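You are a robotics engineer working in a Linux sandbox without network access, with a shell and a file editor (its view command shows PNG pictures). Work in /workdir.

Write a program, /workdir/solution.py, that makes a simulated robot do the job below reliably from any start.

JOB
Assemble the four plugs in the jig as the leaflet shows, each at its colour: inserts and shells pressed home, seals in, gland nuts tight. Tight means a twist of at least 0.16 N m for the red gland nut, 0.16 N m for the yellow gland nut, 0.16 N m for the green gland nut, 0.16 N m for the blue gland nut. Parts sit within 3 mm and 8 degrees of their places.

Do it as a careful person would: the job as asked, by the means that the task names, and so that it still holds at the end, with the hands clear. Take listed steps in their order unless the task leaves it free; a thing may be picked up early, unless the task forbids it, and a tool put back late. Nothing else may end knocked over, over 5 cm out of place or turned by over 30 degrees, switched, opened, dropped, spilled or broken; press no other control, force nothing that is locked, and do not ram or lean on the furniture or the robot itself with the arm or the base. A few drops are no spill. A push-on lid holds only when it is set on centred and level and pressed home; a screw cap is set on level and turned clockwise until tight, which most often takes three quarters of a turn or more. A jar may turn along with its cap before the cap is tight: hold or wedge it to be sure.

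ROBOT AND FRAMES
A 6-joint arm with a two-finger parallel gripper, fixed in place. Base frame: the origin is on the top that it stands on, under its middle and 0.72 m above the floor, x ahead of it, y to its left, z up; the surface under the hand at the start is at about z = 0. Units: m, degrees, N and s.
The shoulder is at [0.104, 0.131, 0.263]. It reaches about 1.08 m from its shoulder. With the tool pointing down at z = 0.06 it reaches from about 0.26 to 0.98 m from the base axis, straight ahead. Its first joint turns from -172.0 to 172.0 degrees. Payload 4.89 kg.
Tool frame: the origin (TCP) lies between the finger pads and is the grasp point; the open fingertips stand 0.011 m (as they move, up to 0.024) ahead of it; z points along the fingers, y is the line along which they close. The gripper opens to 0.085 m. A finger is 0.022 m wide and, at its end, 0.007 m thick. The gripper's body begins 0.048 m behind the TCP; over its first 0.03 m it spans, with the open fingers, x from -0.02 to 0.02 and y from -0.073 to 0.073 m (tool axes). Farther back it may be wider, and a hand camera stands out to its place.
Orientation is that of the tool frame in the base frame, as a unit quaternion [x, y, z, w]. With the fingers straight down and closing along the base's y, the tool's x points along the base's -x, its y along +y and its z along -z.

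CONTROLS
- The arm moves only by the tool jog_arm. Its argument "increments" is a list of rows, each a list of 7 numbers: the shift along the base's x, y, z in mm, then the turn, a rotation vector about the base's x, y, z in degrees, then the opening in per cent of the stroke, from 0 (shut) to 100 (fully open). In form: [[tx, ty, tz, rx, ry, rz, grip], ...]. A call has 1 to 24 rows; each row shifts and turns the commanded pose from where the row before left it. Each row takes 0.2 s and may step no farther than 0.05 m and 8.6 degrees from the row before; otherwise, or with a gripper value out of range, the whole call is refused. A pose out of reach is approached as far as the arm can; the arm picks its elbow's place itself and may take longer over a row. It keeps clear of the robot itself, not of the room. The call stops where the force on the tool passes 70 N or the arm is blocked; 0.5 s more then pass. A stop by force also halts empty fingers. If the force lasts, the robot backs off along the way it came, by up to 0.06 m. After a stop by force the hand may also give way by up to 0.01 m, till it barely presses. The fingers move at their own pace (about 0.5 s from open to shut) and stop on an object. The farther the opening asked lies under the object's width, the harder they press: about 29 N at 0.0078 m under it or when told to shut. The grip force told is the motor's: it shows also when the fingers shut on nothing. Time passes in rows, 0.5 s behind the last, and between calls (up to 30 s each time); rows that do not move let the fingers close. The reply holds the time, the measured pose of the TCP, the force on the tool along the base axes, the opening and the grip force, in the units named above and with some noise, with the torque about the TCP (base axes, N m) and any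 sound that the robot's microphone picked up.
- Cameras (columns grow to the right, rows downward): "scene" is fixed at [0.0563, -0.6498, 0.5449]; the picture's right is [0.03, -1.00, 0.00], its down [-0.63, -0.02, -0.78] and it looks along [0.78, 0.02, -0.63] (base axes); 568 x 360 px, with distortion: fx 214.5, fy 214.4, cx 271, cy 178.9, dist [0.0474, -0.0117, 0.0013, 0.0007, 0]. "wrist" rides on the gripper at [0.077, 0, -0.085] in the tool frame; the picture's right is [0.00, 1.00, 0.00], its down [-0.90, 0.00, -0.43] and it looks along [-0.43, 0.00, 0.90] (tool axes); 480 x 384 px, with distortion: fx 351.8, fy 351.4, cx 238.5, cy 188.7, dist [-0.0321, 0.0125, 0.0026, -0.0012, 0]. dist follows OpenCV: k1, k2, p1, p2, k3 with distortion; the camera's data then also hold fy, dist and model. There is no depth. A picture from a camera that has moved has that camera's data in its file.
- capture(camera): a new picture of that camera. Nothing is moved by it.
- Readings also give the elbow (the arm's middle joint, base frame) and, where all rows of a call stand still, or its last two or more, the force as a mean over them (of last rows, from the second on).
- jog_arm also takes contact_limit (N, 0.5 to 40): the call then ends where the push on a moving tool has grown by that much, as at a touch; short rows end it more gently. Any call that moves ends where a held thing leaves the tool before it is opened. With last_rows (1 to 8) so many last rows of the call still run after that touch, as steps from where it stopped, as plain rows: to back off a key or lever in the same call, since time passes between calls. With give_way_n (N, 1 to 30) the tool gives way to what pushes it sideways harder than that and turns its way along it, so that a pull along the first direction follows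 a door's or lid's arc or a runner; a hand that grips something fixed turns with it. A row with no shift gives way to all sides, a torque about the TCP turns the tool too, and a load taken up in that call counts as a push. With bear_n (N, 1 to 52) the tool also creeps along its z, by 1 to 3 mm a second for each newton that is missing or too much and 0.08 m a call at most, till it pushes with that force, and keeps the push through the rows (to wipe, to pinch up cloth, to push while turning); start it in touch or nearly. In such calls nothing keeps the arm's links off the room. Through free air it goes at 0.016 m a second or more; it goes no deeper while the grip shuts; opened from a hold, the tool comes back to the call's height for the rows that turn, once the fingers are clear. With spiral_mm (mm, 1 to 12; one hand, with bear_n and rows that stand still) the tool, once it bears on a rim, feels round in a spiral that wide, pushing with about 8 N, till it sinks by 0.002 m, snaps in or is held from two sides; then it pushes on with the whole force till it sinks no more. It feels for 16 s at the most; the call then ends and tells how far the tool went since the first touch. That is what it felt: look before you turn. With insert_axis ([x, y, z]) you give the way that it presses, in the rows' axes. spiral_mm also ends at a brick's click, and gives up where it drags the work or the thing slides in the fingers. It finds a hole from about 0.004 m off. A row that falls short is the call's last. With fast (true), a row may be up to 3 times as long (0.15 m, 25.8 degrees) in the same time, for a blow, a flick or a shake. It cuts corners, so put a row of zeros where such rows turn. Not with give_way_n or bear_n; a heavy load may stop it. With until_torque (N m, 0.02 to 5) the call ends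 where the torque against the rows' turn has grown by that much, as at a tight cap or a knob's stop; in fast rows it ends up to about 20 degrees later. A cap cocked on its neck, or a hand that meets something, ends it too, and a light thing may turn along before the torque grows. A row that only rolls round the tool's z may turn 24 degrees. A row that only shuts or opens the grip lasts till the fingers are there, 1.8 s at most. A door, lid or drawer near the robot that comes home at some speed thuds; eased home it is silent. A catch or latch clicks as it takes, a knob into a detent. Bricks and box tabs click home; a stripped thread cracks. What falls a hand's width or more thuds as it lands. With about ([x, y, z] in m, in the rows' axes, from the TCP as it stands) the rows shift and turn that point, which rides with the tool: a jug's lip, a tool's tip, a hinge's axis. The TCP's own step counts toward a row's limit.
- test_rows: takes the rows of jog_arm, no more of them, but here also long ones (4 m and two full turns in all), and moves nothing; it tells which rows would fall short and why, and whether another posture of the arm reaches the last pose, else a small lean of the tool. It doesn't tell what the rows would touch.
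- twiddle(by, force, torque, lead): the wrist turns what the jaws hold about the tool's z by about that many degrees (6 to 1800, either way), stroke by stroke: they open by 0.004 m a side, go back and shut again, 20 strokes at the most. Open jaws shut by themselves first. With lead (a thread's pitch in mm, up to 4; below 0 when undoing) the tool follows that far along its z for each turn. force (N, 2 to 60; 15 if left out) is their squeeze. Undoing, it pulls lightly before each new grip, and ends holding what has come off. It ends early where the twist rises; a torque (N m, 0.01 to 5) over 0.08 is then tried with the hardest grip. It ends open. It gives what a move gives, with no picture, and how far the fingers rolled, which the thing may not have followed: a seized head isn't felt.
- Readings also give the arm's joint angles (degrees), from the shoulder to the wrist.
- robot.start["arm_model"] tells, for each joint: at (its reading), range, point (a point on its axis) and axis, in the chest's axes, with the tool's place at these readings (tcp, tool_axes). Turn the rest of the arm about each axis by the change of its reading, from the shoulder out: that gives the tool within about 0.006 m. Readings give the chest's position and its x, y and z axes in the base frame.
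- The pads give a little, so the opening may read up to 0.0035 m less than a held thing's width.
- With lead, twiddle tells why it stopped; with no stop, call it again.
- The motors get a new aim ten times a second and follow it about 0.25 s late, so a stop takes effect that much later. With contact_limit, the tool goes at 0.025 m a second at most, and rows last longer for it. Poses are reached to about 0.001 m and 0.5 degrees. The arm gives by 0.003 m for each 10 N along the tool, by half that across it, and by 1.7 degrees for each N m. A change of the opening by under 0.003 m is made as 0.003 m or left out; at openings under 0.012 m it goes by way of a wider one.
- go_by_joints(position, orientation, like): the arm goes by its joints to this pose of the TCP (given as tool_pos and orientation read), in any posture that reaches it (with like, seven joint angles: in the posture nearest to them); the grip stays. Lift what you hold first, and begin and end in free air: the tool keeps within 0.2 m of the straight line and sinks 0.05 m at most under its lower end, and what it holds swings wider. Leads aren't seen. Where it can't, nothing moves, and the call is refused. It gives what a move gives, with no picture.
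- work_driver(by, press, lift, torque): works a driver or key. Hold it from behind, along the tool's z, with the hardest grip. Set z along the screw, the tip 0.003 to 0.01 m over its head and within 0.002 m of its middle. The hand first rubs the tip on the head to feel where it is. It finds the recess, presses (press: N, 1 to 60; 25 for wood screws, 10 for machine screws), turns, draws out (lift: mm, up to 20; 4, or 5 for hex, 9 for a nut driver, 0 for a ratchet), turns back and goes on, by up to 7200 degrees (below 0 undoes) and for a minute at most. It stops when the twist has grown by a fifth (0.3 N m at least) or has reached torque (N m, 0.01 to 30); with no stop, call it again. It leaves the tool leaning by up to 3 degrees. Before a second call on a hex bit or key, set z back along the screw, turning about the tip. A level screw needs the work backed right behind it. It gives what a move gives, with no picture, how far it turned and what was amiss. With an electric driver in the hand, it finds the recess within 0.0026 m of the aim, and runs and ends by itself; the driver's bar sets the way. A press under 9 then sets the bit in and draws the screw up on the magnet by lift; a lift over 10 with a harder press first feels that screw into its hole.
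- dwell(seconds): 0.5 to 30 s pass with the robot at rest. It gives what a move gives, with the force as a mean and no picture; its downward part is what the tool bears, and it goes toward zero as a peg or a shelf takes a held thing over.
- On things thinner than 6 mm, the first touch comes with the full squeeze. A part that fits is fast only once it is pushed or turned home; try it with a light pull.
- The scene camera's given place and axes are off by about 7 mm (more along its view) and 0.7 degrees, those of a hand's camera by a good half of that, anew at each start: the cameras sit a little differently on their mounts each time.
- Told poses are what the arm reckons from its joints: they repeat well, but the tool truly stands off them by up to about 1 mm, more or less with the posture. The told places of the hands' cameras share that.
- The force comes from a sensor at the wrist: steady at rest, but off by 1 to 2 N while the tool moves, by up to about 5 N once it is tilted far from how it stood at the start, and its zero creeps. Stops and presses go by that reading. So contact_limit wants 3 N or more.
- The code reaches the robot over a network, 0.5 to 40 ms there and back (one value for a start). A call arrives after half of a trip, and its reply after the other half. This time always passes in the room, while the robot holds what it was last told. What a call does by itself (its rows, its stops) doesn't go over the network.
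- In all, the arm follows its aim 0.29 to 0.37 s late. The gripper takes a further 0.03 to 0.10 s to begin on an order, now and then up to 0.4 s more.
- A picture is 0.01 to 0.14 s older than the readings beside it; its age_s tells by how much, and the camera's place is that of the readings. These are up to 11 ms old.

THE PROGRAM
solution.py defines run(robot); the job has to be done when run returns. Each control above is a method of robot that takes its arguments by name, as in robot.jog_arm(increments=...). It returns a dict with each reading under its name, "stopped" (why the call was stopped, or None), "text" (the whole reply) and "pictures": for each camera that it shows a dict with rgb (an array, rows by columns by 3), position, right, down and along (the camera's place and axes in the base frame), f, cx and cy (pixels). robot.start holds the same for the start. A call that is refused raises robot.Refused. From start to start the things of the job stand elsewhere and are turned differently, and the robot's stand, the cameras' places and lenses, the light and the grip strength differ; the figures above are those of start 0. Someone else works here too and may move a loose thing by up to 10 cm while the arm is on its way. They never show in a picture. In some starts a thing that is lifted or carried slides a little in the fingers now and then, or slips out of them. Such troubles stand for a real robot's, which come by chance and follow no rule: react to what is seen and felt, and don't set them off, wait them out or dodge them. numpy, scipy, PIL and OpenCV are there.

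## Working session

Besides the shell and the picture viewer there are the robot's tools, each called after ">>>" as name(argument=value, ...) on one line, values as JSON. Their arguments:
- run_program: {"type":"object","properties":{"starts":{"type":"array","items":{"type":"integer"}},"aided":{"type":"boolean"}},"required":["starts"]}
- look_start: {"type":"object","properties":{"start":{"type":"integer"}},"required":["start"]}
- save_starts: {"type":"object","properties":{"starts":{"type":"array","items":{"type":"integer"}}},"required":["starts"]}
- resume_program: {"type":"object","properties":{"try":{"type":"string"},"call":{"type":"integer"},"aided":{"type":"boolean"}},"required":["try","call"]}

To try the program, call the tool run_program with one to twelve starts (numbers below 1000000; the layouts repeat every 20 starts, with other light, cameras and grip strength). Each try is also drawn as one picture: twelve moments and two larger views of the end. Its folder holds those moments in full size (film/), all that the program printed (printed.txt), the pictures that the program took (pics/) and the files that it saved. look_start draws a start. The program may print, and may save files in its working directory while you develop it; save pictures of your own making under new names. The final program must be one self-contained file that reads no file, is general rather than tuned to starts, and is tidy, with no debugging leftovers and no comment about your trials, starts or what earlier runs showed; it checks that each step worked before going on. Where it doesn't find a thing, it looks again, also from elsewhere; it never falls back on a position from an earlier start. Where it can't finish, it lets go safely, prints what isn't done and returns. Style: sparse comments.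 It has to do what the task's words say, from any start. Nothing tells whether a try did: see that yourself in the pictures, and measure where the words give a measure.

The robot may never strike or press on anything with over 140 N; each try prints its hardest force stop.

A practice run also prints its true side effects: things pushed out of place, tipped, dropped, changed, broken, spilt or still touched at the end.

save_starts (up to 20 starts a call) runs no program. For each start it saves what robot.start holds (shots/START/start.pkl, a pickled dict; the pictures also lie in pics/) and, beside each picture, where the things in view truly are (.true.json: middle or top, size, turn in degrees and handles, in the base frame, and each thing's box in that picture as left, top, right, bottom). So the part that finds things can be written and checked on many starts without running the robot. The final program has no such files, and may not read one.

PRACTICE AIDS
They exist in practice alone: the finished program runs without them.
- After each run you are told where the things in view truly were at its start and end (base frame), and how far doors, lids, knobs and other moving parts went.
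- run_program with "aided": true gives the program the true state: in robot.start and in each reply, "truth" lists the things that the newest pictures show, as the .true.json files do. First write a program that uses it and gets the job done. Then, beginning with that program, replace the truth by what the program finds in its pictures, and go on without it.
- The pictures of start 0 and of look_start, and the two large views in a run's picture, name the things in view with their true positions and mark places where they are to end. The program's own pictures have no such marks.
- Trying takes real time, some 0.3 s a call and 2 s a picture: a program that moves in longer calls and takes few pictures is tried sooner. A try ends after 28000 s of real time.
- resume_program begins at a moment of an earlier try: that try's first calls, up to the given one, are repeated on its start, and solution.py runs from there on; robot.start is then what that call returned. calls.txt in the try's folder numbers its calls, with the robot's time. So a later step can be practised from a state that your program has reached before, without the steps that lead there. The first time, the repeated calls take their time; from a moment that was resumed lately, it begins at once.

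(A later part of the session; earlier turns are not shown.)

View /workdir/runs/002_start1/pics/000_scene.png

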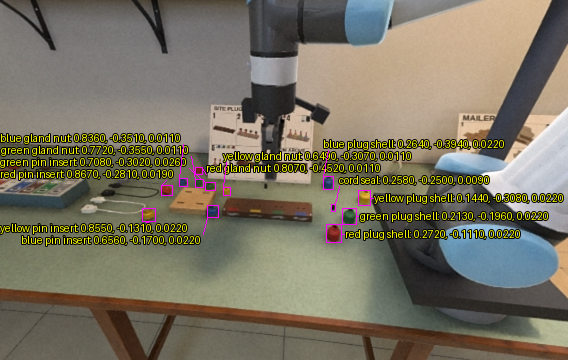

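View /workdir/runs/002_start1/pics/000_wrist.png

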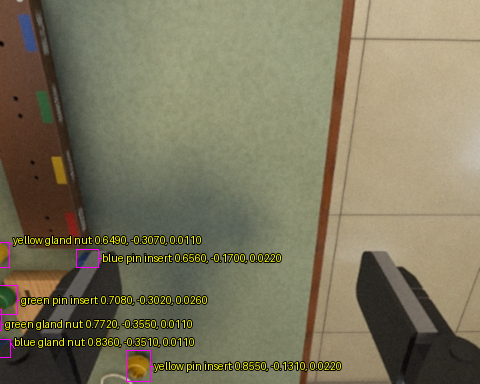

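```bash
cd /workdir; mkdir -p tmp; cat > tmp/ov.py <<'E'
import json,pickle,numpy as np,cv2
ims=[];ws=[]
for s in range(20):
  d=pickle.load(open(f'shots/{s}/start.pkl','rb'))
  a=d['pictures']['scene']['rgb'][:,:,::-1].copy(); cv2.putText(a,str(s),(5,25),0,1,(0,0,255),2)
  ims.append(a)
  a=d['pictures']['wrist']['rgb'][:,:,::-1].copy(); cv2.putText(a,str(s),(5,25),0,1,(0,0,255),2)
  ws.append(a)
  print(s,ims[-1].shape,ws[-1].shape,d['tool_pos'],d['orientation'],d['chest position'],np.round(d['pictures']['scene']['position'],2),d['pictures']['scene']['f'],d['pictures']['wrist']['f'],d['joint angles'])
  t=json.load(open(f'shots/{s}/pics/000_scene.true.json'))['things']
  for x in t:
    if x.get('tilt',0)!=0 or 'seal' in x['name'] or x.get('foot_top_z',[0])[0]!=0 or not any(k in x['name'] for k in ('insert','shell','nut')): print('    ',{k:v for k,v in x.items() if k not in('box','corners')})
for k in range(0,20,4):
  cv2.imwrite(f'tmp/sc{k}.png',cv2.resize(np.vstack([np.hstack(ims[k:k+2]),np.hstack(ims[k+2:k+4])]),None,fx=1.6,fy=1.6,interpolation=cv2.INTER_CUBIC))
for k in range(0,20,10):
  cv2.imwrite(f'tmp/wr{k}.png',np.vstack([np.hstack(ws[k:k+4]),np.hstack(ws[k+4:k+8]),np.hstack(ws[k+8:k+10]+[ws[0]*0]*2)]))
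E
python3 tmp/ov.py
```

```text
0 (360, 568, 3) (384, 480, 3) [0.6425, -0.0563, 0.261] [-0.001, 1.0, 0.0, 0.0] [-0.0, 0.0001, 0.263] [ 0.06 -0.65  0.54] 214.5 351.8 [-18.8, 15.8, 0.0, 99.7, 115.5, 90.0, -18.8]
     {'name': 'cord seal', 'centre': [0.838, -0.253, 0.009], 'size': [0.013, 0.013, 0.018], 'yaw': -131.0, 'tilt': 0, 'foot_top_z': [0.0, 0.018]}
     {'name': 'yellow pin insert', 'centre': [0.409, -0.248, 0.027], 'size': [0.037, 0.037, 0.044], 'yaw': -7.0, 'tilt': 0, 'foot_top_z': [0.005, 0.049]}
     {'name': 'green pin insert', 'centre': [0.483, -0.19, 0.027], 'size': [0.037, 0.037, 0.044], 'yaw': -7.0, 'tilt': 0, 'foot_top_z': [0.005, 0.049]}
     {'name': 'blue pin insert', 'centre': [0.475, -0.256, 0.027], 'size': [0.037, 0.037, 0.044], 'yaw': -7.0, 'tilt': 0, 'foot_top_z': [0.005, 0.049]}
     {'name': 'plug leaflet', 'centre': [0.872, -0.077, 0.133], 'size': [0.42, 0.193, 0.265], 'yaw': -44.0, 'tilt': 0, 'foot_top_z': [0.0, 0.265]}
     {'name': 'slotted block', 'centre': [0.446, -0.219, 0.012], 'size': [0.124, 0.124, 0.024], 'yaw': -7.0, 'tilt': 0, 'foot_top_z': [0.0, 0.024]}
     {'name': 'grey lead', 'centre': [0.424, 0.178, 0.003], 'top_z': 0.008}
1 (360, 568, 3) (384, 480, 3) [0.4403, 0.0283, 0.316] [0.0, 1.0, 0.0, 0.0] [-0.0, 0.0, 0.2629] [0.4  0.49 0.55] 254.9 351.8 [-16.3, -16.2, 0.0, 123.0, 106.8, 90.0, -16.3]
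     {'name': 'cord seal', 'centre': [0.258, -0.25, 0.009], 'size': [0.013, 0.013, 0.018], 'yaw': 133.0, 'tilt': 0, 'foot_top_z': [0.0, 0.018]}
     {'name': 'red pin insert', 'centre': [0.867, -0.281, 0.019], 'size': [0.037, 0.037, 0.044], 'yaw': -94.0, 'tilt': 142, 'foot_top_z': [-0.009, 0.048]}
     {'name': 'green pin insert', 'centre': [0.708, -0.302, 0.026], 'size': [0.037, 0.037, 0.044], 'yaw': -175.0, 'tilt': 6, 'foot_top_z': [0.003, 0.05]}
2 (360, 568, 3) (384, 480, 3) [0.305, -0.2398, 0.3419] [0.0, 1.0, 0.0, 0.0] [-0.0, -0.0, 0.2626] [ 0.22 -0.65  0.7 ] 194.8 351.8 [-67.4, -23.6, 0.0, 123.7, 100.0, 90.0, -67.4]
     {'name': 'cord seal', 'centre': [0.372, -0.556, 0.009], 'size': [0.013, 0.013, 0.018], 'yaw': 122.0, 'tilt': 0, 'foot_top_z': [0.0, 0.018]}
     {'name': 'cord seal', 'centre': [0.457, -0.844, 0.009], 'size': [0.013, 0.013, 0.018], 'yaw': -110.0, 'tilt': 0, 'foot_top_z': [0.0, 0.018]}
     {'name': 'red pin insert', 'centre': [0.281, -0.192, 0.027], 'size': [0.037, 0.037, 0.044], 'yaw': -94.0, 'tilt': 0, 'foot_top_z': [0.005, 0.049]}
     {'name': 'yellow pin insert', 'centre': [0.215, -0.187, 0.027], 'size': [0.037, 0.037, 0.044], 'yaw': -94.0, 'tilt': 0, 'foot_top_z': [0.005, 0.049]}
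     {'name': 'green pin insert', 'centre': [0.276, -0.258, 0.027], 'size': [0.037, 0.037, 0.044], 'yaw': -94.0, 'tilt': 0, 'foot_top_z': [0.005, 0.049]}
     {'name': 'blue pin insert', 'centre': [0.243, -0.334, 0.018], 'size': [0.037, 0.037, 0.044], 'yaw': 175.0, 'tilt': 106, 'foot_top_z': [-0.012, 0.049]}
     {'name': 'slotted block', 'centre': [0.246, -0.222, 0.012], 'size': [0.124, 0.124, 0.024], 'yaw': -94.0, 'tilt': 0, 'foot_top_z': [0.0, 0.024]}
     {'name': 'black lead', 'centre': [0.279, -0.024, 0.003], 'top_z': 0.008}
3 (360, 568, 3) (384, 480, 3) [0.5565, -0.2904, 0.2914] [0.0, 1.0, 0.0, 0.0] [-0.0001, 0.0002, 0.263] [ 0.05 -0.65  0.7 ] 238.3 351.8 [-43.8, 12.9, 0.0, 98.6, 111.5, 90.0, -43.8]
     {'name': 'cord seal', 'centre': [0.324, -0.77, 0.009], 'size': [0.013, 0.013, 0.018], 'yaw': -156.0, 'tilt': 0, 'foot_top_z': [0.0, 0.018]}
     {'name': 'cord seal', 'centre': [0.373, -0.79, 0.009], 'size': [0.013, 0.013, 0.018], 'yaw': 169.0, 'tilt': 0, 'foot_top_z': [0.0, 0.018]}
     {'name': 'cord seal', 'centre': [0.366, -0.829, 0.009], 'size': [0.013, 0.013, 0.018], 'yaw': 92.0, 'tilt': 0, 'foot_top_z': [0.0, 0.018]}
     {'name': 'cord seal', 'centre': [0.322, -0.944, 0.009], 'size': [0.013, 0.013, 0.018], 'yaw': -98.0, 'tilt': 0, 'foot_top_z': [0.0, 0.018]}
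     {'name': 'red pin insert', 'centre': [0.292, -0.263, 0.027], 'size': [0.037, 0.037, 0.044], 'yaw': -91.0, 'tilt': 0, 'foot_top_z': [0.005, 0.049]}
     {'name': 'green pin insert', 'centre': [0.282, -0.362, 0.026], 'size': [0.037, 0.037, 0.044], 'yaw': -179.0, 'tilt': 4, 'foot_top_z': [0.003, 0.05]}
     {'name': 'blue pin insert', 'centre': [0.225, -0.328, 0.027], 'size': [0.037, 0.037, 0.044], 'yaw': -91.0, 'tilt': 0, 'foot_top_z': [0.005, 0.049]}
4 (360, 568, 3) (384, 480, 3) [0.1866, -0.4511, 0.3273] [0.0, 1.0, 0.0, 0.0] [-0.0001, 0.0001, 0.2629] [0.4  0.64 0.55] 235.6 351.8 [-91.0, -3.3, 0.0, 110.9, 107.5, 90.0, -90.9]
     {'name': 'cord seal', 'centre': [0.41, -0.36, 0.009], 'size': [0.013, 0.013, 0.018], 'yaw': -46.0, 'tilt': 0, 'foot_top_z': [0.0, 0.018]}
     {'name': 'cord seal', 'centre': [0.153, -0.275, 0.009], 'size': [0.013, 0.013, 0.018], 'yaw': 39.0, 'tilt': 0, 'foot_top_z': [0.0, 0.018]}
     {'name': 'cord seal', 'centre': [0.28, -0.351, 0.009], 'size': [0.013, 0.013, 0.018], 'yaw': -109.0, 'tilt': 0, 'foot_top_z': [0.0, 0.018]}
     {'name': 'cord seal', 'centre': [0.177, -0.402, 0.009], 'size': [0.013, 0.013, 0.018], 'yaw': -94.0, 'tilt': 0, 'foot_top_z': [0.0, 0.018]}
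     {'name': 'red pin insert', 'centre': [0.694, -0.296, 0.027], 'size': [0.037, 0.037, 0.044], 'yaw': 160.0, 'tilt': 0, 'foot_top_z': [0.005, 0.049]}
     {'name': 'green pin insert', 'centre': [0.632, -0.273, 0.027], 'size': [0.037, 0.037, 0.044], 'yaw': 160.0, 'tilt': 0, 'foot_top_z': [0.005, 0.049]}
     {'name': 'blue pin insert', 'centre': [0.655, -0.211, 0.027], 'size': [0.037, 0.037, 0.044], 'yaw': 160.0, 'tilt': 0, 'foot_top_z': [0.005, 0.049]}
5 (360, 568, 3) (384, 480, 3) [0.5483, 0.1471, 0.2593] [-0.001, 1.0, -0.001, 0.001] [0.0, 0.0, 0.2629] [ 0.22 -0.49  0.54] 243.0 351.8 [1.6, 6.2, 0.0, 111.9, 118.1, 90.1, 1.5]
     {'name': 'cord seal', 'centre': [0.849, -0.36, 0.009], 'size': [0.013, 0.013, 0.018], 'yaw': 6.0, 'tilt': 0, 'foot_top_z': [0.0, 0.018]}
     {'name': 'cord seal', 'centre': [0.835, -0.294, 0.009], 'size': [0.013, 0.013, 0.018], 'yaw': 147.0, 'tilt': 0, 'foot_top_z': [0.0, 0.018]}
     {'name': 'cord seal', 'centre': [0.943, -0.376, 0.009], 'size': [0.013, 0.013, 0.018], 'yaw': 177.0, 'tilt': 0, 'foot_top_z': [0.0, 0.018]}
     {'name': 'cord seal', 'centre': [1.047, -0.331, 0.009], 'size': [0.013, 0.013, 0.018], 'yaw': 118.0, 'tilt': 0, 'foot_top_z': [0.0, 0.018]}
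     {'name': 'green pin insert', 'centre': [0.498, -0.153, 0.027], 'size': [0.037, 0.037, 0.044], 'yaw': -24.0, 'tilt': 0, 'foot_top_z': [0.005, 0.049]}
     {'name': 'blue pin insert', 'centre': [0.487, -0.25, 0.027], 'size': [0.037, 0.037, 0.044], 'yaw': -125.0, 'tilt': 3, 'foot_top_z': [0.004, 0.05]}
6 (360, 568, 3) (384, 480, 3) [0.3759, -0.0969, 0.3378] [0.0, 1.0, 0.0, 0.0] [-0.0001, 0.0001, 0.263] [ 0.05 -0.65  0.7 ] 192.5 351.8 [-41.0, -25.7, 0.0, 125.4, 99.7, 90.0, -41.0]
     {'name': 'cord seal', 'centre': [0.412, -0.745, 0.009], 'size': [0.013, 0.013, 0.018], 'yaw': -70.0, 'tilt': 0, 'foot_top_z': [0.0, 0.018]}
     {'name': 'cord seal', 'centre': [0.42, -0.695, 0.009], 'size': [0.013, 0.013, 0.018], 'yaw': -71.0, 'tilt': 0, 'foot_top_z': [0.0, 0.018]}
     {'name': 'cord seal', 'centre': [0.375, -0.858, 0.009], 'size': [0.013, 0.013, 0.018], 'yaw': 97.0, 'tilt': 0, 'foot_top_z': [0.0, 0.018]}
     {'name': 'cord seal', 'centre': [0.366, -0.812, 0.009], 'size': [0.013, 0.013, 0.018], 'yaw': 167.0, 'tilt': 0, 'foot_top_z': [0.0, 0.018]}
     {'name': 'red pin insert', 'centre': [0.25, -0.278, 0.027], 'size': [0.037, 0.037, 0.044], 'yaw': -95.0, 'tilt': 0, 'foot_top_z': [0.005, 0.049]}
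     {'name': 'green pin insert', 'centre': [0.263, -0.377, 0.026], 'size': [0.037, 0.037, 0.044], 'yaw': -172.0, 'tilt': 8, 'foot_top_z': [0.002, 0.051]}
     {'name': 'blue pin insert', 'centre': [0.179, -0.338, 0.027], 'size': [0.037, 0.037, 0.044], 'yaw': -95.0, 'tilt': 0, 'foot_top_z': [0.005, 0.049]}
7 (360, 568, 3) (384, 480, 3) [0.3811, -0.4133, 0.3493] [-0.001, 1.0, 0.0, 0.0] [0.0001, -0.0001, 0.2631] [ 0.06 -0.65  0.7 ] 287.6 351.8 [-67.0, 3.5, 0.0, 100.7, 104.2, 90.0, -67.1]
     {'name': 'cord seal', 'centre': [0.802, -0.313, 0.009], 'size': [0.013, 0.013, 0.018], 'yaw': -160.0, 'tilt': 0, 'foot_top_z': [0.0, 0.018]}
     {'name': 'cord seal', 'centre': [0.826, -0.455, 0.009], 'size': [0.013, 0.013, 0.018], 'yaw': 132.0, 'tilt': 0, 'foot_top_z': [0.0, 0.018]}
     {'name': 'green pin insert', 'centre': [0.495, -0.154, 0.027], 'size': [0.037, 0.037, 0.044], 'yaw': -45.0, 'tilt': 0, 'foot_top_z': [0.005, 0.049]}
     {'name': 'blue pin insert', 'centre': [0.448, -0.201, 0.027], 'size': [0.037, 0.037, 0.044], 'yaw': -45.0, 'tilt': 0, 'foot_top_z': [0.005, 0.049]}
     {'name': 'slotted block', 'centre': [0.448, -0.154, 0.012], 'size': [0.124, 0.124, 0.024], 'yaw': -45.0, 'tilt': 0, 'foot_top_z': [0.0, 0.024]}
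8 (360, 568, 3) (384, 480, 3) [0.2337, -0.4998, 0.3014] [0.0, 1.0, 0.001, 0.0] [-0.0001, -0.0, 0.2627] [ 0.05 -0.65  0.54] 258.1 351.8 [-85.5, 6.3, 0.0, 104.9, 111.1, 90.0, -85.5]
     {'name': 'cord seal', 'centre': [0.416, -0.618, 0.009], 'size': [0.013, 0.013, 0.018], 'yaw': 123.0, 'tilt': 0, 'foot_top_z': [0.0, 0.018]}
     {'name': 'cord seal', 'centre': [0.332, -0.773, 0.009], 'size': [0.013, 0.013, 0.018], 'yaw': -38.0, 'tilt': 0, 'foot_top_z': [0.0, 0.018]}
     {'name': 'cord seal', 'centre': [0.485, -0.828, 0.009], 'size': [0.013, 0.013, 0.018], 'yaw': -137.0, 'tilt': 0, 'foot_top_z': [0.0, 0.018]}
     {'name': 'cord seal', 'centre': [0.48, -0.886, 0.009], 'size': [0.013, 0.013, 0.018], 'yaw': -145.0, 'tilt': 0, 'foot_top_z': [0.0, 0.018]}
     {'name': 'red pin insert', 'centre': [0.141, -0.248, 0.019], 'size': [0.037, 0.037, 0.044], 'yaw': 41.0, 'tilt': 142, 'foot_top_z': [-0.009, 0.048]}
     {'name': 'yellow pin insert', 'centre': [0.133, -0.353, 0.027], 'size': [0.037, 0.037, 0.044], 'yaw': -59.0, 'tilt': 0, 'foot_top_z': [0.005, 0.049]}
     {'name': 'blue pin insert', 'centre': [0.167, -0.41, 0.027], 'size': [0.037, 0.037, 0.044], 'yaw': -59.0, 'tilt': 0, 'foot_top_z': [0.005, 0.049]}
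9 (360, 568, 3) (384, 480, 3) [0.5111, -0.1821, 0.2707] [-0.001, 1.0, 0.0, 0.0] [-0.0001, -0.0, 0.2631] [ 0.05 -0.65  0.7 ] 192.5 351.8 [-38.0, 2.3, 0.0, 114.2, 116.5, 90.0, -38.0]
     {'name': 'red pin insert', 'centre': [0.256, -0.254, 0.027], 'size': [0.037, 0.037, 0.044], 'yaw': -82.0, 'tilt': 0, 'foot_top_z': [0.005, 0.049]}
     {'name': 'yellow pin insert', 'centre': [0.191, -0.263, 0.027], 'size': [0.037, 0.037, 0.044], 'yaw': -82.0, 'tilt': 0, 'foot_top_z': [0.005, 0.049]}
     {'name': 'green pin insert', 'centre': [0.354, -0.31, 0.019], 'size': [0.037, 0.037, 0.044], 'yaw': -37.0, 'tilt': 142, 'foot_top_z': [-0.009, 0.048]}
     {'name': 'blue pin insert', 'centre': [0.249, -0.4, 0.019], 'size': [0.037, 0.037, 0.044], 'yaw': 171.0, 'tilt': 142, 'foot_top_z': [-0.009, 0.048]}
     {'name': 'grey lead', 'centre': [0.425, -0.074, 0.003], 'top_z': 0.008}
     {'name': 'black lead', 'centre': [0.329, -0.074, 0.003], 'top_z': 0.008}
     {'name': 'grey lead connector', 'centre': [0.451, 0.033, 0.007], 'size': [0.021, 0.014, 0.052], 'yaw': 0.0, 'tilt': 90, 'foot_top_z': [0.0, 0.014]}
     {'name': 'grey lead plug', 'centre': [0.399, 0.035, 0.008], 'size': [0.029, 0.015, 0.054], 'yaw': 0.0, 'tilt': 90, 'foot_top_z': [0.0, 0.015]}
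10 (360, 568, 3) (384, 480, 3) [0.5582, -0.0931, 0.2558] [0.0, 1.0, 0.0, 0.0] [0.0, 0.0, 0.263] [ 0.06 -0.65  0.7 ] 223.9 351.8 [-25.9, 6.0, 0.0, 112.6, 118.7, 90.0, -25.9]
     {'name': 'cord seal', 'centre': [0.424, -0.662, 0.009], 'size': [0.013, 0.013, 0.018], 'yaw': -86.0, 'tilt': 0, 'foot_top_z': [0.0, 0.018]}
     {'name': 'cord seal', 'centre': [0.298, -0.819, 0.009], 'size': [0.013, 0.013, 0.018], 'yaw': -60.0, 'tilt': 0, 'foot_top_z': [0.0, 0.018]}
     {'name': 'cord seal', 'centre': [0.343, -0.839, 0.009], 'size': [0.013, 0.013, 0.018], 'yaw': 162.0, 'tilt': 0, 'foot_top_z': [0.0, 0.018]}
     {'name': 'red pin insert', 'centre': [0.256, -0.294, 0.027], 'size': [0.037, 0.037, 0.044], 'yaw': -84.0, 'tilt': 0, 'foot_top_z': [0.005, 0.049]}
     {'name': 'green pin insert', 'centre': [0.262, -0.359, 0.027], 'size': [0.037, 0.037, 0.044], 'yaw': -84.0, 'tilt': 0, 'foot_top_z': [0.005, 0.049]}
     {'name': 'blue pin insert', 'centre': [0.196, -0.366, 0.027], 'size': [0.037, 0.037, 0.044], 'yaw': -84.0, 'tilt': 0, 'foot_top_z': [0.005, 0.049]}
     {'name': 'grey lead', 'centre': [0.425, -0.074, 0.003], 'top_z': 0.008}
11 (360, 568, 3) (384, 480, 3) [0.5113, -0.3911, 0.3203] [0.0, 1.0, 0.0, 0.0] [-0.0, 0.0001, 0.263] [0.4  0.49 0.55] 236.8 351.8 [-53.9, 14.5, 0.0, 92.1, 106.6, 90.0, -53.9]
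     {'name': 'cord seal', 'centre': [0.423, -0.305, 0.009], 'size': [0.013, 0.013, 0.018], 'yaw': 7.0, 'tilt': 0, 'foot_top_z': [0.0, 0.018]}
     {'name': 'cord seal', 'centre': [0.206, -0.379, 0.009], 'size': [0.013, 0.013, 0.018], 'yaw': -86.0, 'tilt': 0, 'foot_top_z': [0.0, 0.018]}
     {'name': 'red pin insert', 'centre': [0.785, -0.311, 0.018], 'size': [0.037, 0.037, 0.044], 'yaw': -172.0, 'tilt': 106, 'foot_top_z': [-0.006, 0.043]}
     {'name': 'blue pin insert', 'centre': [0.678, -0.136, 0.027], 'size': [0.037, 0.037, 0.044], 'yaw': -170.0, 'tilt': 0, 'foot_top_z': [0.005, 0.049]}
     {'name': 'plug leaflet', 'centre': [0.481, -0.515, 0.133], 'size': [0.42, 0.193, 0.265], 'yaw': 175.0, 'tilt': 0, 'foot_top_z': [0.0, 0.265]}
     {'name': 'slotted block', 'centre': [0.717, -0.162, 0.012], 'size': [0.124, 0.124, 0.024], 'yaw': -170.0, 'tilt': 0, 'foot_top_z': [0.0, 0.024]}
12 (360, 568, 3) (384, 480, 3) [0.4839, -0.1916, 0.2988] [-0.001, 1.0, -0.001, 0.0] [0.0, -0.0, 0.2631] [ 0.05 -0.5   0.54] 210.7 351.8 [-41.1, -2.5, 0.0, 114.5, 112.1, 90.0, -41.1]
     {'name': 'cord seal', 'centre': [0.311, -0.774, 0.009], 'size': [0.013, 0.013, 0.018], 'yaw': -173.0, 'tilt': 0, 'foot_top_z': [0.0, 0.018]}
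     {'name': 'cord seal', 'centre': [0.385, -0.721, 0.009], 'size': [0.013, 0.013, 0.018], 'yaw': -152.0, 'tilt': 0, 'foot_top_z': [0.0, 0.018]}
     {'name': 'cord seal', 'centre': [0.422, -0.782, 0.009], 'size': [0.013, 0.013, 0.018], 'yaw': -56.0, 'tilt': 0, 'foot_top_z': [0.0, 0.018]}
     {'name': 'cord seal', 'centre': [0.292, -0.982, 0.009], 'size': [0.013, 0.013, 0.018], 'yaw': 34.0, 'tilt': 0, 'foot_top_z': [0.0, 0.018]}
     {'name': 'red pin insert', 'centre': [0.274, -0.223, 0.027], 'size': [0.037, 0.037, 0.044], 'yaw': -89.0, 'tilt': 0, 'foot_top_z': [0.005, 0.049]}
     {'name': 'yellow pin insert', 'centre': [0.208, -0.202, 0.028], 'size': [0.037, 0.037, 0.044], 'yaw': 94.0, 'tilt': 0, 'foot_top_z': [0.006, 0.05]}
     {'name': 'green pin insert', 'centre': [0.274, -0.289, 0.027], 'size': [0.037, 0.037, 0.044], 'yaw': -89.0, 'tilt': 0, 'foot_top_z': [0.005, 0.049]}
13 (360, 568, 3) (384, 480, 3) [0.1086, -0.4711, 0.2433] [0.0, 1.0, 0.0, 0.0] [0.0001, -0.0001, 0.263] [ 0.22 -0.65  0.7 ] 192.5 351.8 [-100.6, 2.5, 0.0, 118.6, 121.0, 90.0, -100.5]
     {'name': 'red pin insert', 'centre': [0.318, -0.272, 0.027], 'size': [0.037, 0.037, 0.044], 'yaw': -90.0, 'tilt': 0, 'foot_top_z': [0.005, 0.049]}
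     {'name': 'green pin insert', 'centre': [0.313, -0.405, 0.018], 'size': [0.037, 0.037, 0.044], 'yaw': 138.0, 'tilt': 106, 'foot_top_z': [-0.009, 0.045]}
     {'name': 'blue pin insert', 'centre': [0.252, -0.338, 0.027], 'size': [0.037, 0.037, 0.044], 'yaw': -90.0, 'tilt': 0, 'foot_top_z': [0.005, 0.049]}
     {'name': 'slotted block', 'centre': [0.285, -0.305, 0.012], 'size': [0.124, 0.124, 0.024], 'yaw': -90.0, 'tilt': 0, 'foot_top_z': [0.0, 0.024]}
14 (360, 568, 3) (384, 480, 3) [0.1849, -0.3922, 0.2886] [0.0, 1.0, 0.0, 0.0] [-0.0001, 0.0002, 0.2629] [ 0.4  -0.5   0.54] 193.7 351.8 [-91.3, -9.9, 0.0, 122.5, 112.7, 90.0, -91.3]
     {'name': 'cord seal', 'centre': [0.341, -0.712, 0.009], 'size': [0.013, 0.013, 0.018], 'yaw': -125.0, 'tilt': 0, 'foot_top_z': [0.0, 0.018]}
     {'name': 'cord seal', 'centre': [0.423, -0.739, 0.009], 'size': [0.013, 0.013, 0.018], 'yaw': -5.0, 'tilt': 0, 'foot_top_z': [0.0, 0.018]}
     {'name': 'cord seal', 'centre': [0.497, -0.849, 0.009], 'size': [0.013, 0.013, 0.018], 'yaw': 120.0, 'tilt': 0, 'foot_top_z': [0.0, 0.018]}
     {'name': 'cord seal', 'centre': [0.438, -0.922, 0.009], 'size': [0.013, 0.013, 0.018], 'yaw': 26.0, 'tilt': 0, 'foot_top_z': [0.0, 0.018]}
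     {'name': 'yellow pin insert', 'centre': [0.188, -0.284, 0.027], 'size': [0.037, 0.037, 0.044], 'yaw': -95.0, 'tilt': 0, 'foot_top_z': [0.005, 0.049]}
     {'name': 'green pin insert', 'centre': [0.248, -0.356, 0.027], 'size': [0.037, 0.037, 0.044], 'yaw': -95.0, 'tilt': 0, 'foot_top_z': [0.005, 0.049]}
     {'name': 'blue pin insert', 'centre': [0.182, -0.35, 0.027], 'size': [0.037, 0.037, 0.044], 'yaw': -95.0, 'tilt': 0, 'foot_top_z': [0.005, 0.049]}
15 (360, 568, 3) (384, 480, 3) [0.6003, -0.0225, 0.3415] [-0.001, 1.0, 0.0, 0.001] [0.0001, -0.0001, 0.2629] [ 0.4  -0.65  0.55] 279.2 351.8 [-16.7, 6.1, 0.0, 99.0, 105.2, 90.0, -16.8]
     {'name': 'cord seal', 'centre': [0.8, -0.259, 0.009], 'size': [0.013, 0.013, 0.018], 'yaw': 69.0, 'tilt': 0, 'foot_top_z': [0.0, 0.018]}
     {'name': 'cord seal', 'centre': [0.849, -0.462, 0.009], 'size': [0.013, 0.013, 0.018], 'yaw': -179.0, 'tilt': 0, 'foot_top_z': [0.0, 0.018]}
     {'name': 'cord seal', 'centre': [0.916, -0.508, 0.009], 'size': [0.013, 0.013, 0.018], 'yaw': -174.0, 'tilt': 0, 'foot_top_z': [0.0, 0.018]}
     {'name': 'cord seal', 'centre': [1.008, -0.424, 0.009], 'size': [0.013, 0.013, 0.018], 'yaw': -172.0, 'tilt': 0, 'foot_top_z': [0.0, 0.018]}
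     {'name': 'yellow pin insert', 'centre': [0.341, -0.184, 0.027], 'size': [0.037, 0.037, 0.044], 'yaw': -101.0, 'tilt': 4, 'foot_top_z': [0.004, 0.049]}
     {'name': 'green pin insert', 'centre': [0.456, -0.127, 0.027], 'size': [0.037, 0.037, 0.044], 'yaw': -14.0, 'tilt': 0, 'foot_top_z': [0.005, 0.049]}
     {'name': 'blue pin insert', 'centre': [0.502, -0.227, 0.019], 'size': [0.037, 0.037, 0.044], 'yaw': -27.0, 'tilt': 142, 'foot_top_z': [-0.009, 0.048]}
16 (360, 568, 3) (384, 480, 3) [0.5598, 0.0206, 0.3381] [0.001, 1.0, 0.001, 0.0] [0.0001, -0.0001, 0.263] [ 0.06 -0.65  0.7 ] 214.2 351.8 [-13.3, 0.7, 0.0, 105.3, 106.0, 89.9, -13.2]
     {'name': 'cord seal', 'centre': [0.887, -0.32, 0.009], 'size': [0.013, 0.013, 0.018], 'yaw': 133.0, 'tilt': 0, 'foot_top_z': [0.0, 0.018]}
     {'name': 'cord seal', 'centre': [0.835, -0.31, 0.009], 'size': [0.013, 0.013, 0.018], 'yaw': 12.0, 'tilt': 0, 'foot_top_z': [0.0, 0.018]}
     {'name': 'yellow pin insert', 'centre': [0.422, -0.115, 0.027], 'size': [0.037, 0.037, 0.044], 'yaw': -38.0, 'tilt': 0, 'foot_top_z': [0.005, 0.049]}
     {'name': 'green pin insert', 'centre': [0.514, -0.103, 0.027], 'size': [0.037, 0.037, 0.044], 'yaw': -38.0, 'tilt': 0, 'foot_top_z': [0.005, 0.049]}
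     {'name': 'blue pin insert', 'centre': [0.474, -0.155, 0.027], 'size': [0.037, 0.037, 0.044], 'yaw': -38.0, 'tilt': 0, 'foot_top_z': [0.005, 0.049]}
     {'name': 'slotted block', 'centre': [0.468, -0.109, 0.012], 'size': [0.124, 0.124, 0.024], 'yaw': -38.0, 'tilt': 0, 'foot_top_z': [0.0, 0.024]}
     {'name': 'grey lead', 'centre': [0.424, 0.178, 0.003], 'top_z': 0.008}
17 (360, 568, 3) (384, 480, 3) [0.3709, -0.3297, 0.2874] [-0.001, 1.0, 0.0, 0.0] [-0.0, -0.0, 0.2629] [ 0.06 -0.49  0.55] 192.5 351.8 [-63.9, -3.5, 0.0, 117.2, 113.8, 90.0, -63.9]
     {'name': 'cord seal', 'centre': [0.875, -0.393, 0.009], 'size': [0.013, 0.013, 0.018], 'yaw': 150.0, 'tilt': 0, 'foot_top_z': [0.0, 0.018]}
     {'name': 'cord seal', 'centre': [0.933, -0.371, 0.009], 'size': [0.013, 0.013, 0.018], 'yaw': -12.0, 'tilt': 0, 'foot_top_z': [0.0, 0.018]}
     {'name': 'cord seal', 'centre': [0.959, -0.487, 0.009], 'size': [0.013, 0.013, 0.018], 'yaw': 51.0, 'tilt': 0, 'foot_top_z': [0.0, 0.018]}
     {'name': 'red pin insert', 'centre': [0.376, -0.095, 0.027], 'size': [0.037, 0.037, 0.044], 'yaw': -13.0, 'tilt': 0, 'foot_top_z': [0.005, 0.049]}
     {'name': 'yellow pin insert', 'centre': [0.361, -0.16, 0.027], 'size': [0.037, 0.037, 0.044], 'yaw': -13.0, 'tilt': 0, 'foot_top_z': [0.005, 0.049]}
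     {'name': 'green pin insert', 'centre': [0.44, -0.11, 0.027], 'size': [0.037, 0.037, 0.044], 'yaw': -13.0, 'tilt': 0, 'foot_top_z': [0.005, 0.049]}
     {'name': 'blue pin insert', 'centre': [0.426, -0.174, 0.027], 'size': [0.037, 0.037, 0.044], 'yaw': -13.0, 'tilt': 0, 'foot_top_z': [0.005, 0.049]}
     {'name': 'slotted block', 'centre': [0.401, -0.135, 0.012], 'size': [0.124, 0.124, 0.024], 'yaw': -13.0, 'tilt': 0, 'foot_top_z': [0.0, 0.024]}
18 (360, 568, 3) (384, 480, 3) [0.6099, -0.1484, 0.2748] [-0.001, 1.0, -0.001, 0.001] [-0.0, -0.0001, 0.263] [ 0.05 -0.65  0.7 ] 290.3 351.8 [-28.7, 13.0, 0.0, 101.2, 114.3, 90.0, -28.8]
     {'name': 'cord seal', 'centre': [0.352, -0.643, 0.009], 'size': [0.013, 0.013, 0.018], 'yaw': 98.0, 'tilt': 0, 'foot_top_z': [0.0, 0.018]}
     {'name': 'cord seal', 'centre': [0.314, -0.66, 0.009], 'size': [0.013, 0.013, 0.018], 'yaw': -55.0, 'tilt': 0, 'foot_top_z': [0.0, 0.018]}
     {'name': 'cord seal', 'centre': [0.433, -0.773, 0.009], 'size': [0.013, 0.013, 0.018], 'yaw': 42.0, 'tilt': 0, 'foot_top_z': [0.0, 0.018]}
     {'name': 'cord seal', 'centre': [0.334, -0.818, 0.009], 'size': [0.013, 0.013, 0.018], 'yaw': -143.0, 'tilt': 0, 'foot_top_z': [0.0, 0.018]}
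     {'name': 'red pin insert', 'centre': [0.309, -0.205, 0.027], 'size': [0.037, 0.037, 0.044], 'yaw': -104.0, 'tilt': 0, 'foot_top_z': [0.005, 0.049]}
     {'name': 'yellow pin insert', 'centre': [0.245, -0.189, 0.027], 'size': [0.037, 0.037, 0.044], 'yaw': -104.0, 'tilt': 0, 'foot_top_z': [0.005, 0.049]}
     {'name': 'green pin insert', 'centre': [0.293, -0.269, 0.027], 'size': [0.037, 0.037, 0.044], 'yaw': -104.0, 'tilt': 0, 'foot_top_z': [0.005, 0.049]}
     {'name': 'blue pin insert', 'centre': [0.161, -0.331, 0.019], 'size': [0.037, 0.037, 0.044], 'yaw': 163.0, 'tilt': 142, 'foot_top_z': [-0.009, 0.048]}
19 (360, 568, 3) (384, 480, 3) [0.1824, -0.5252, 0.2988] [0.0, 1.0, 0.0, 0.0] [0.0001, -0.0, 0.2631] [ 0.4  -0.5   0.54] 192.5 351.8 [-91.3, 7.8, 0.0, 103.7, 111.4, 90.0, -91.3]
     {'name': 'cord seal', 'centre': [0.346, -0.68, 0.009], 'size': [0.013, 0.013, 0.018], 'yaw': 35.0, 'tilt': 0, 'foot_top_z': [0.0, 0.018]}
     {'name': 'cord seal', 'centre': [0.403, -0.662, 0.009], 'size': [0.013, 0.013, 0.018], 'yaw': 40.0, 'tilt': 0, 'foot_top_z': [0.0, 0.018]}
     {'name': 'cord seal', 'centre': [0.243, -0.904, 0.009], 'size': [0.013, 0.013, 0.018], 'yaw': -155.0, 'tilt': 0, 'foot_top_z': [0.0, 0.018]}
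     {'name': 'yellow pin insert', 'centre': [0.248, -0.264, 0.027], 'size': [0.037, 0.037, 0.044], 'yaw': -88.0, 'tilt': 0, 'foot_top_z': [0.005, 0.049]}
     {'name': 'green pin insert', 'centre': [0.316, -0.328, 0.027], 'size': [0.037, 0.037, 0.044], 'yaw': -88.0, 'tilt': 0, 'foot_top_z': [0.005, 0.049]}
     {'name': 'slotted block', 'centre': [0.282, -0.296, 0.012], 'size': [0.124, 0.124, 0.024], 'yaw': -88.0, 'tilt': 0, 'foot_top_z': [0.0, 0.024]}
```

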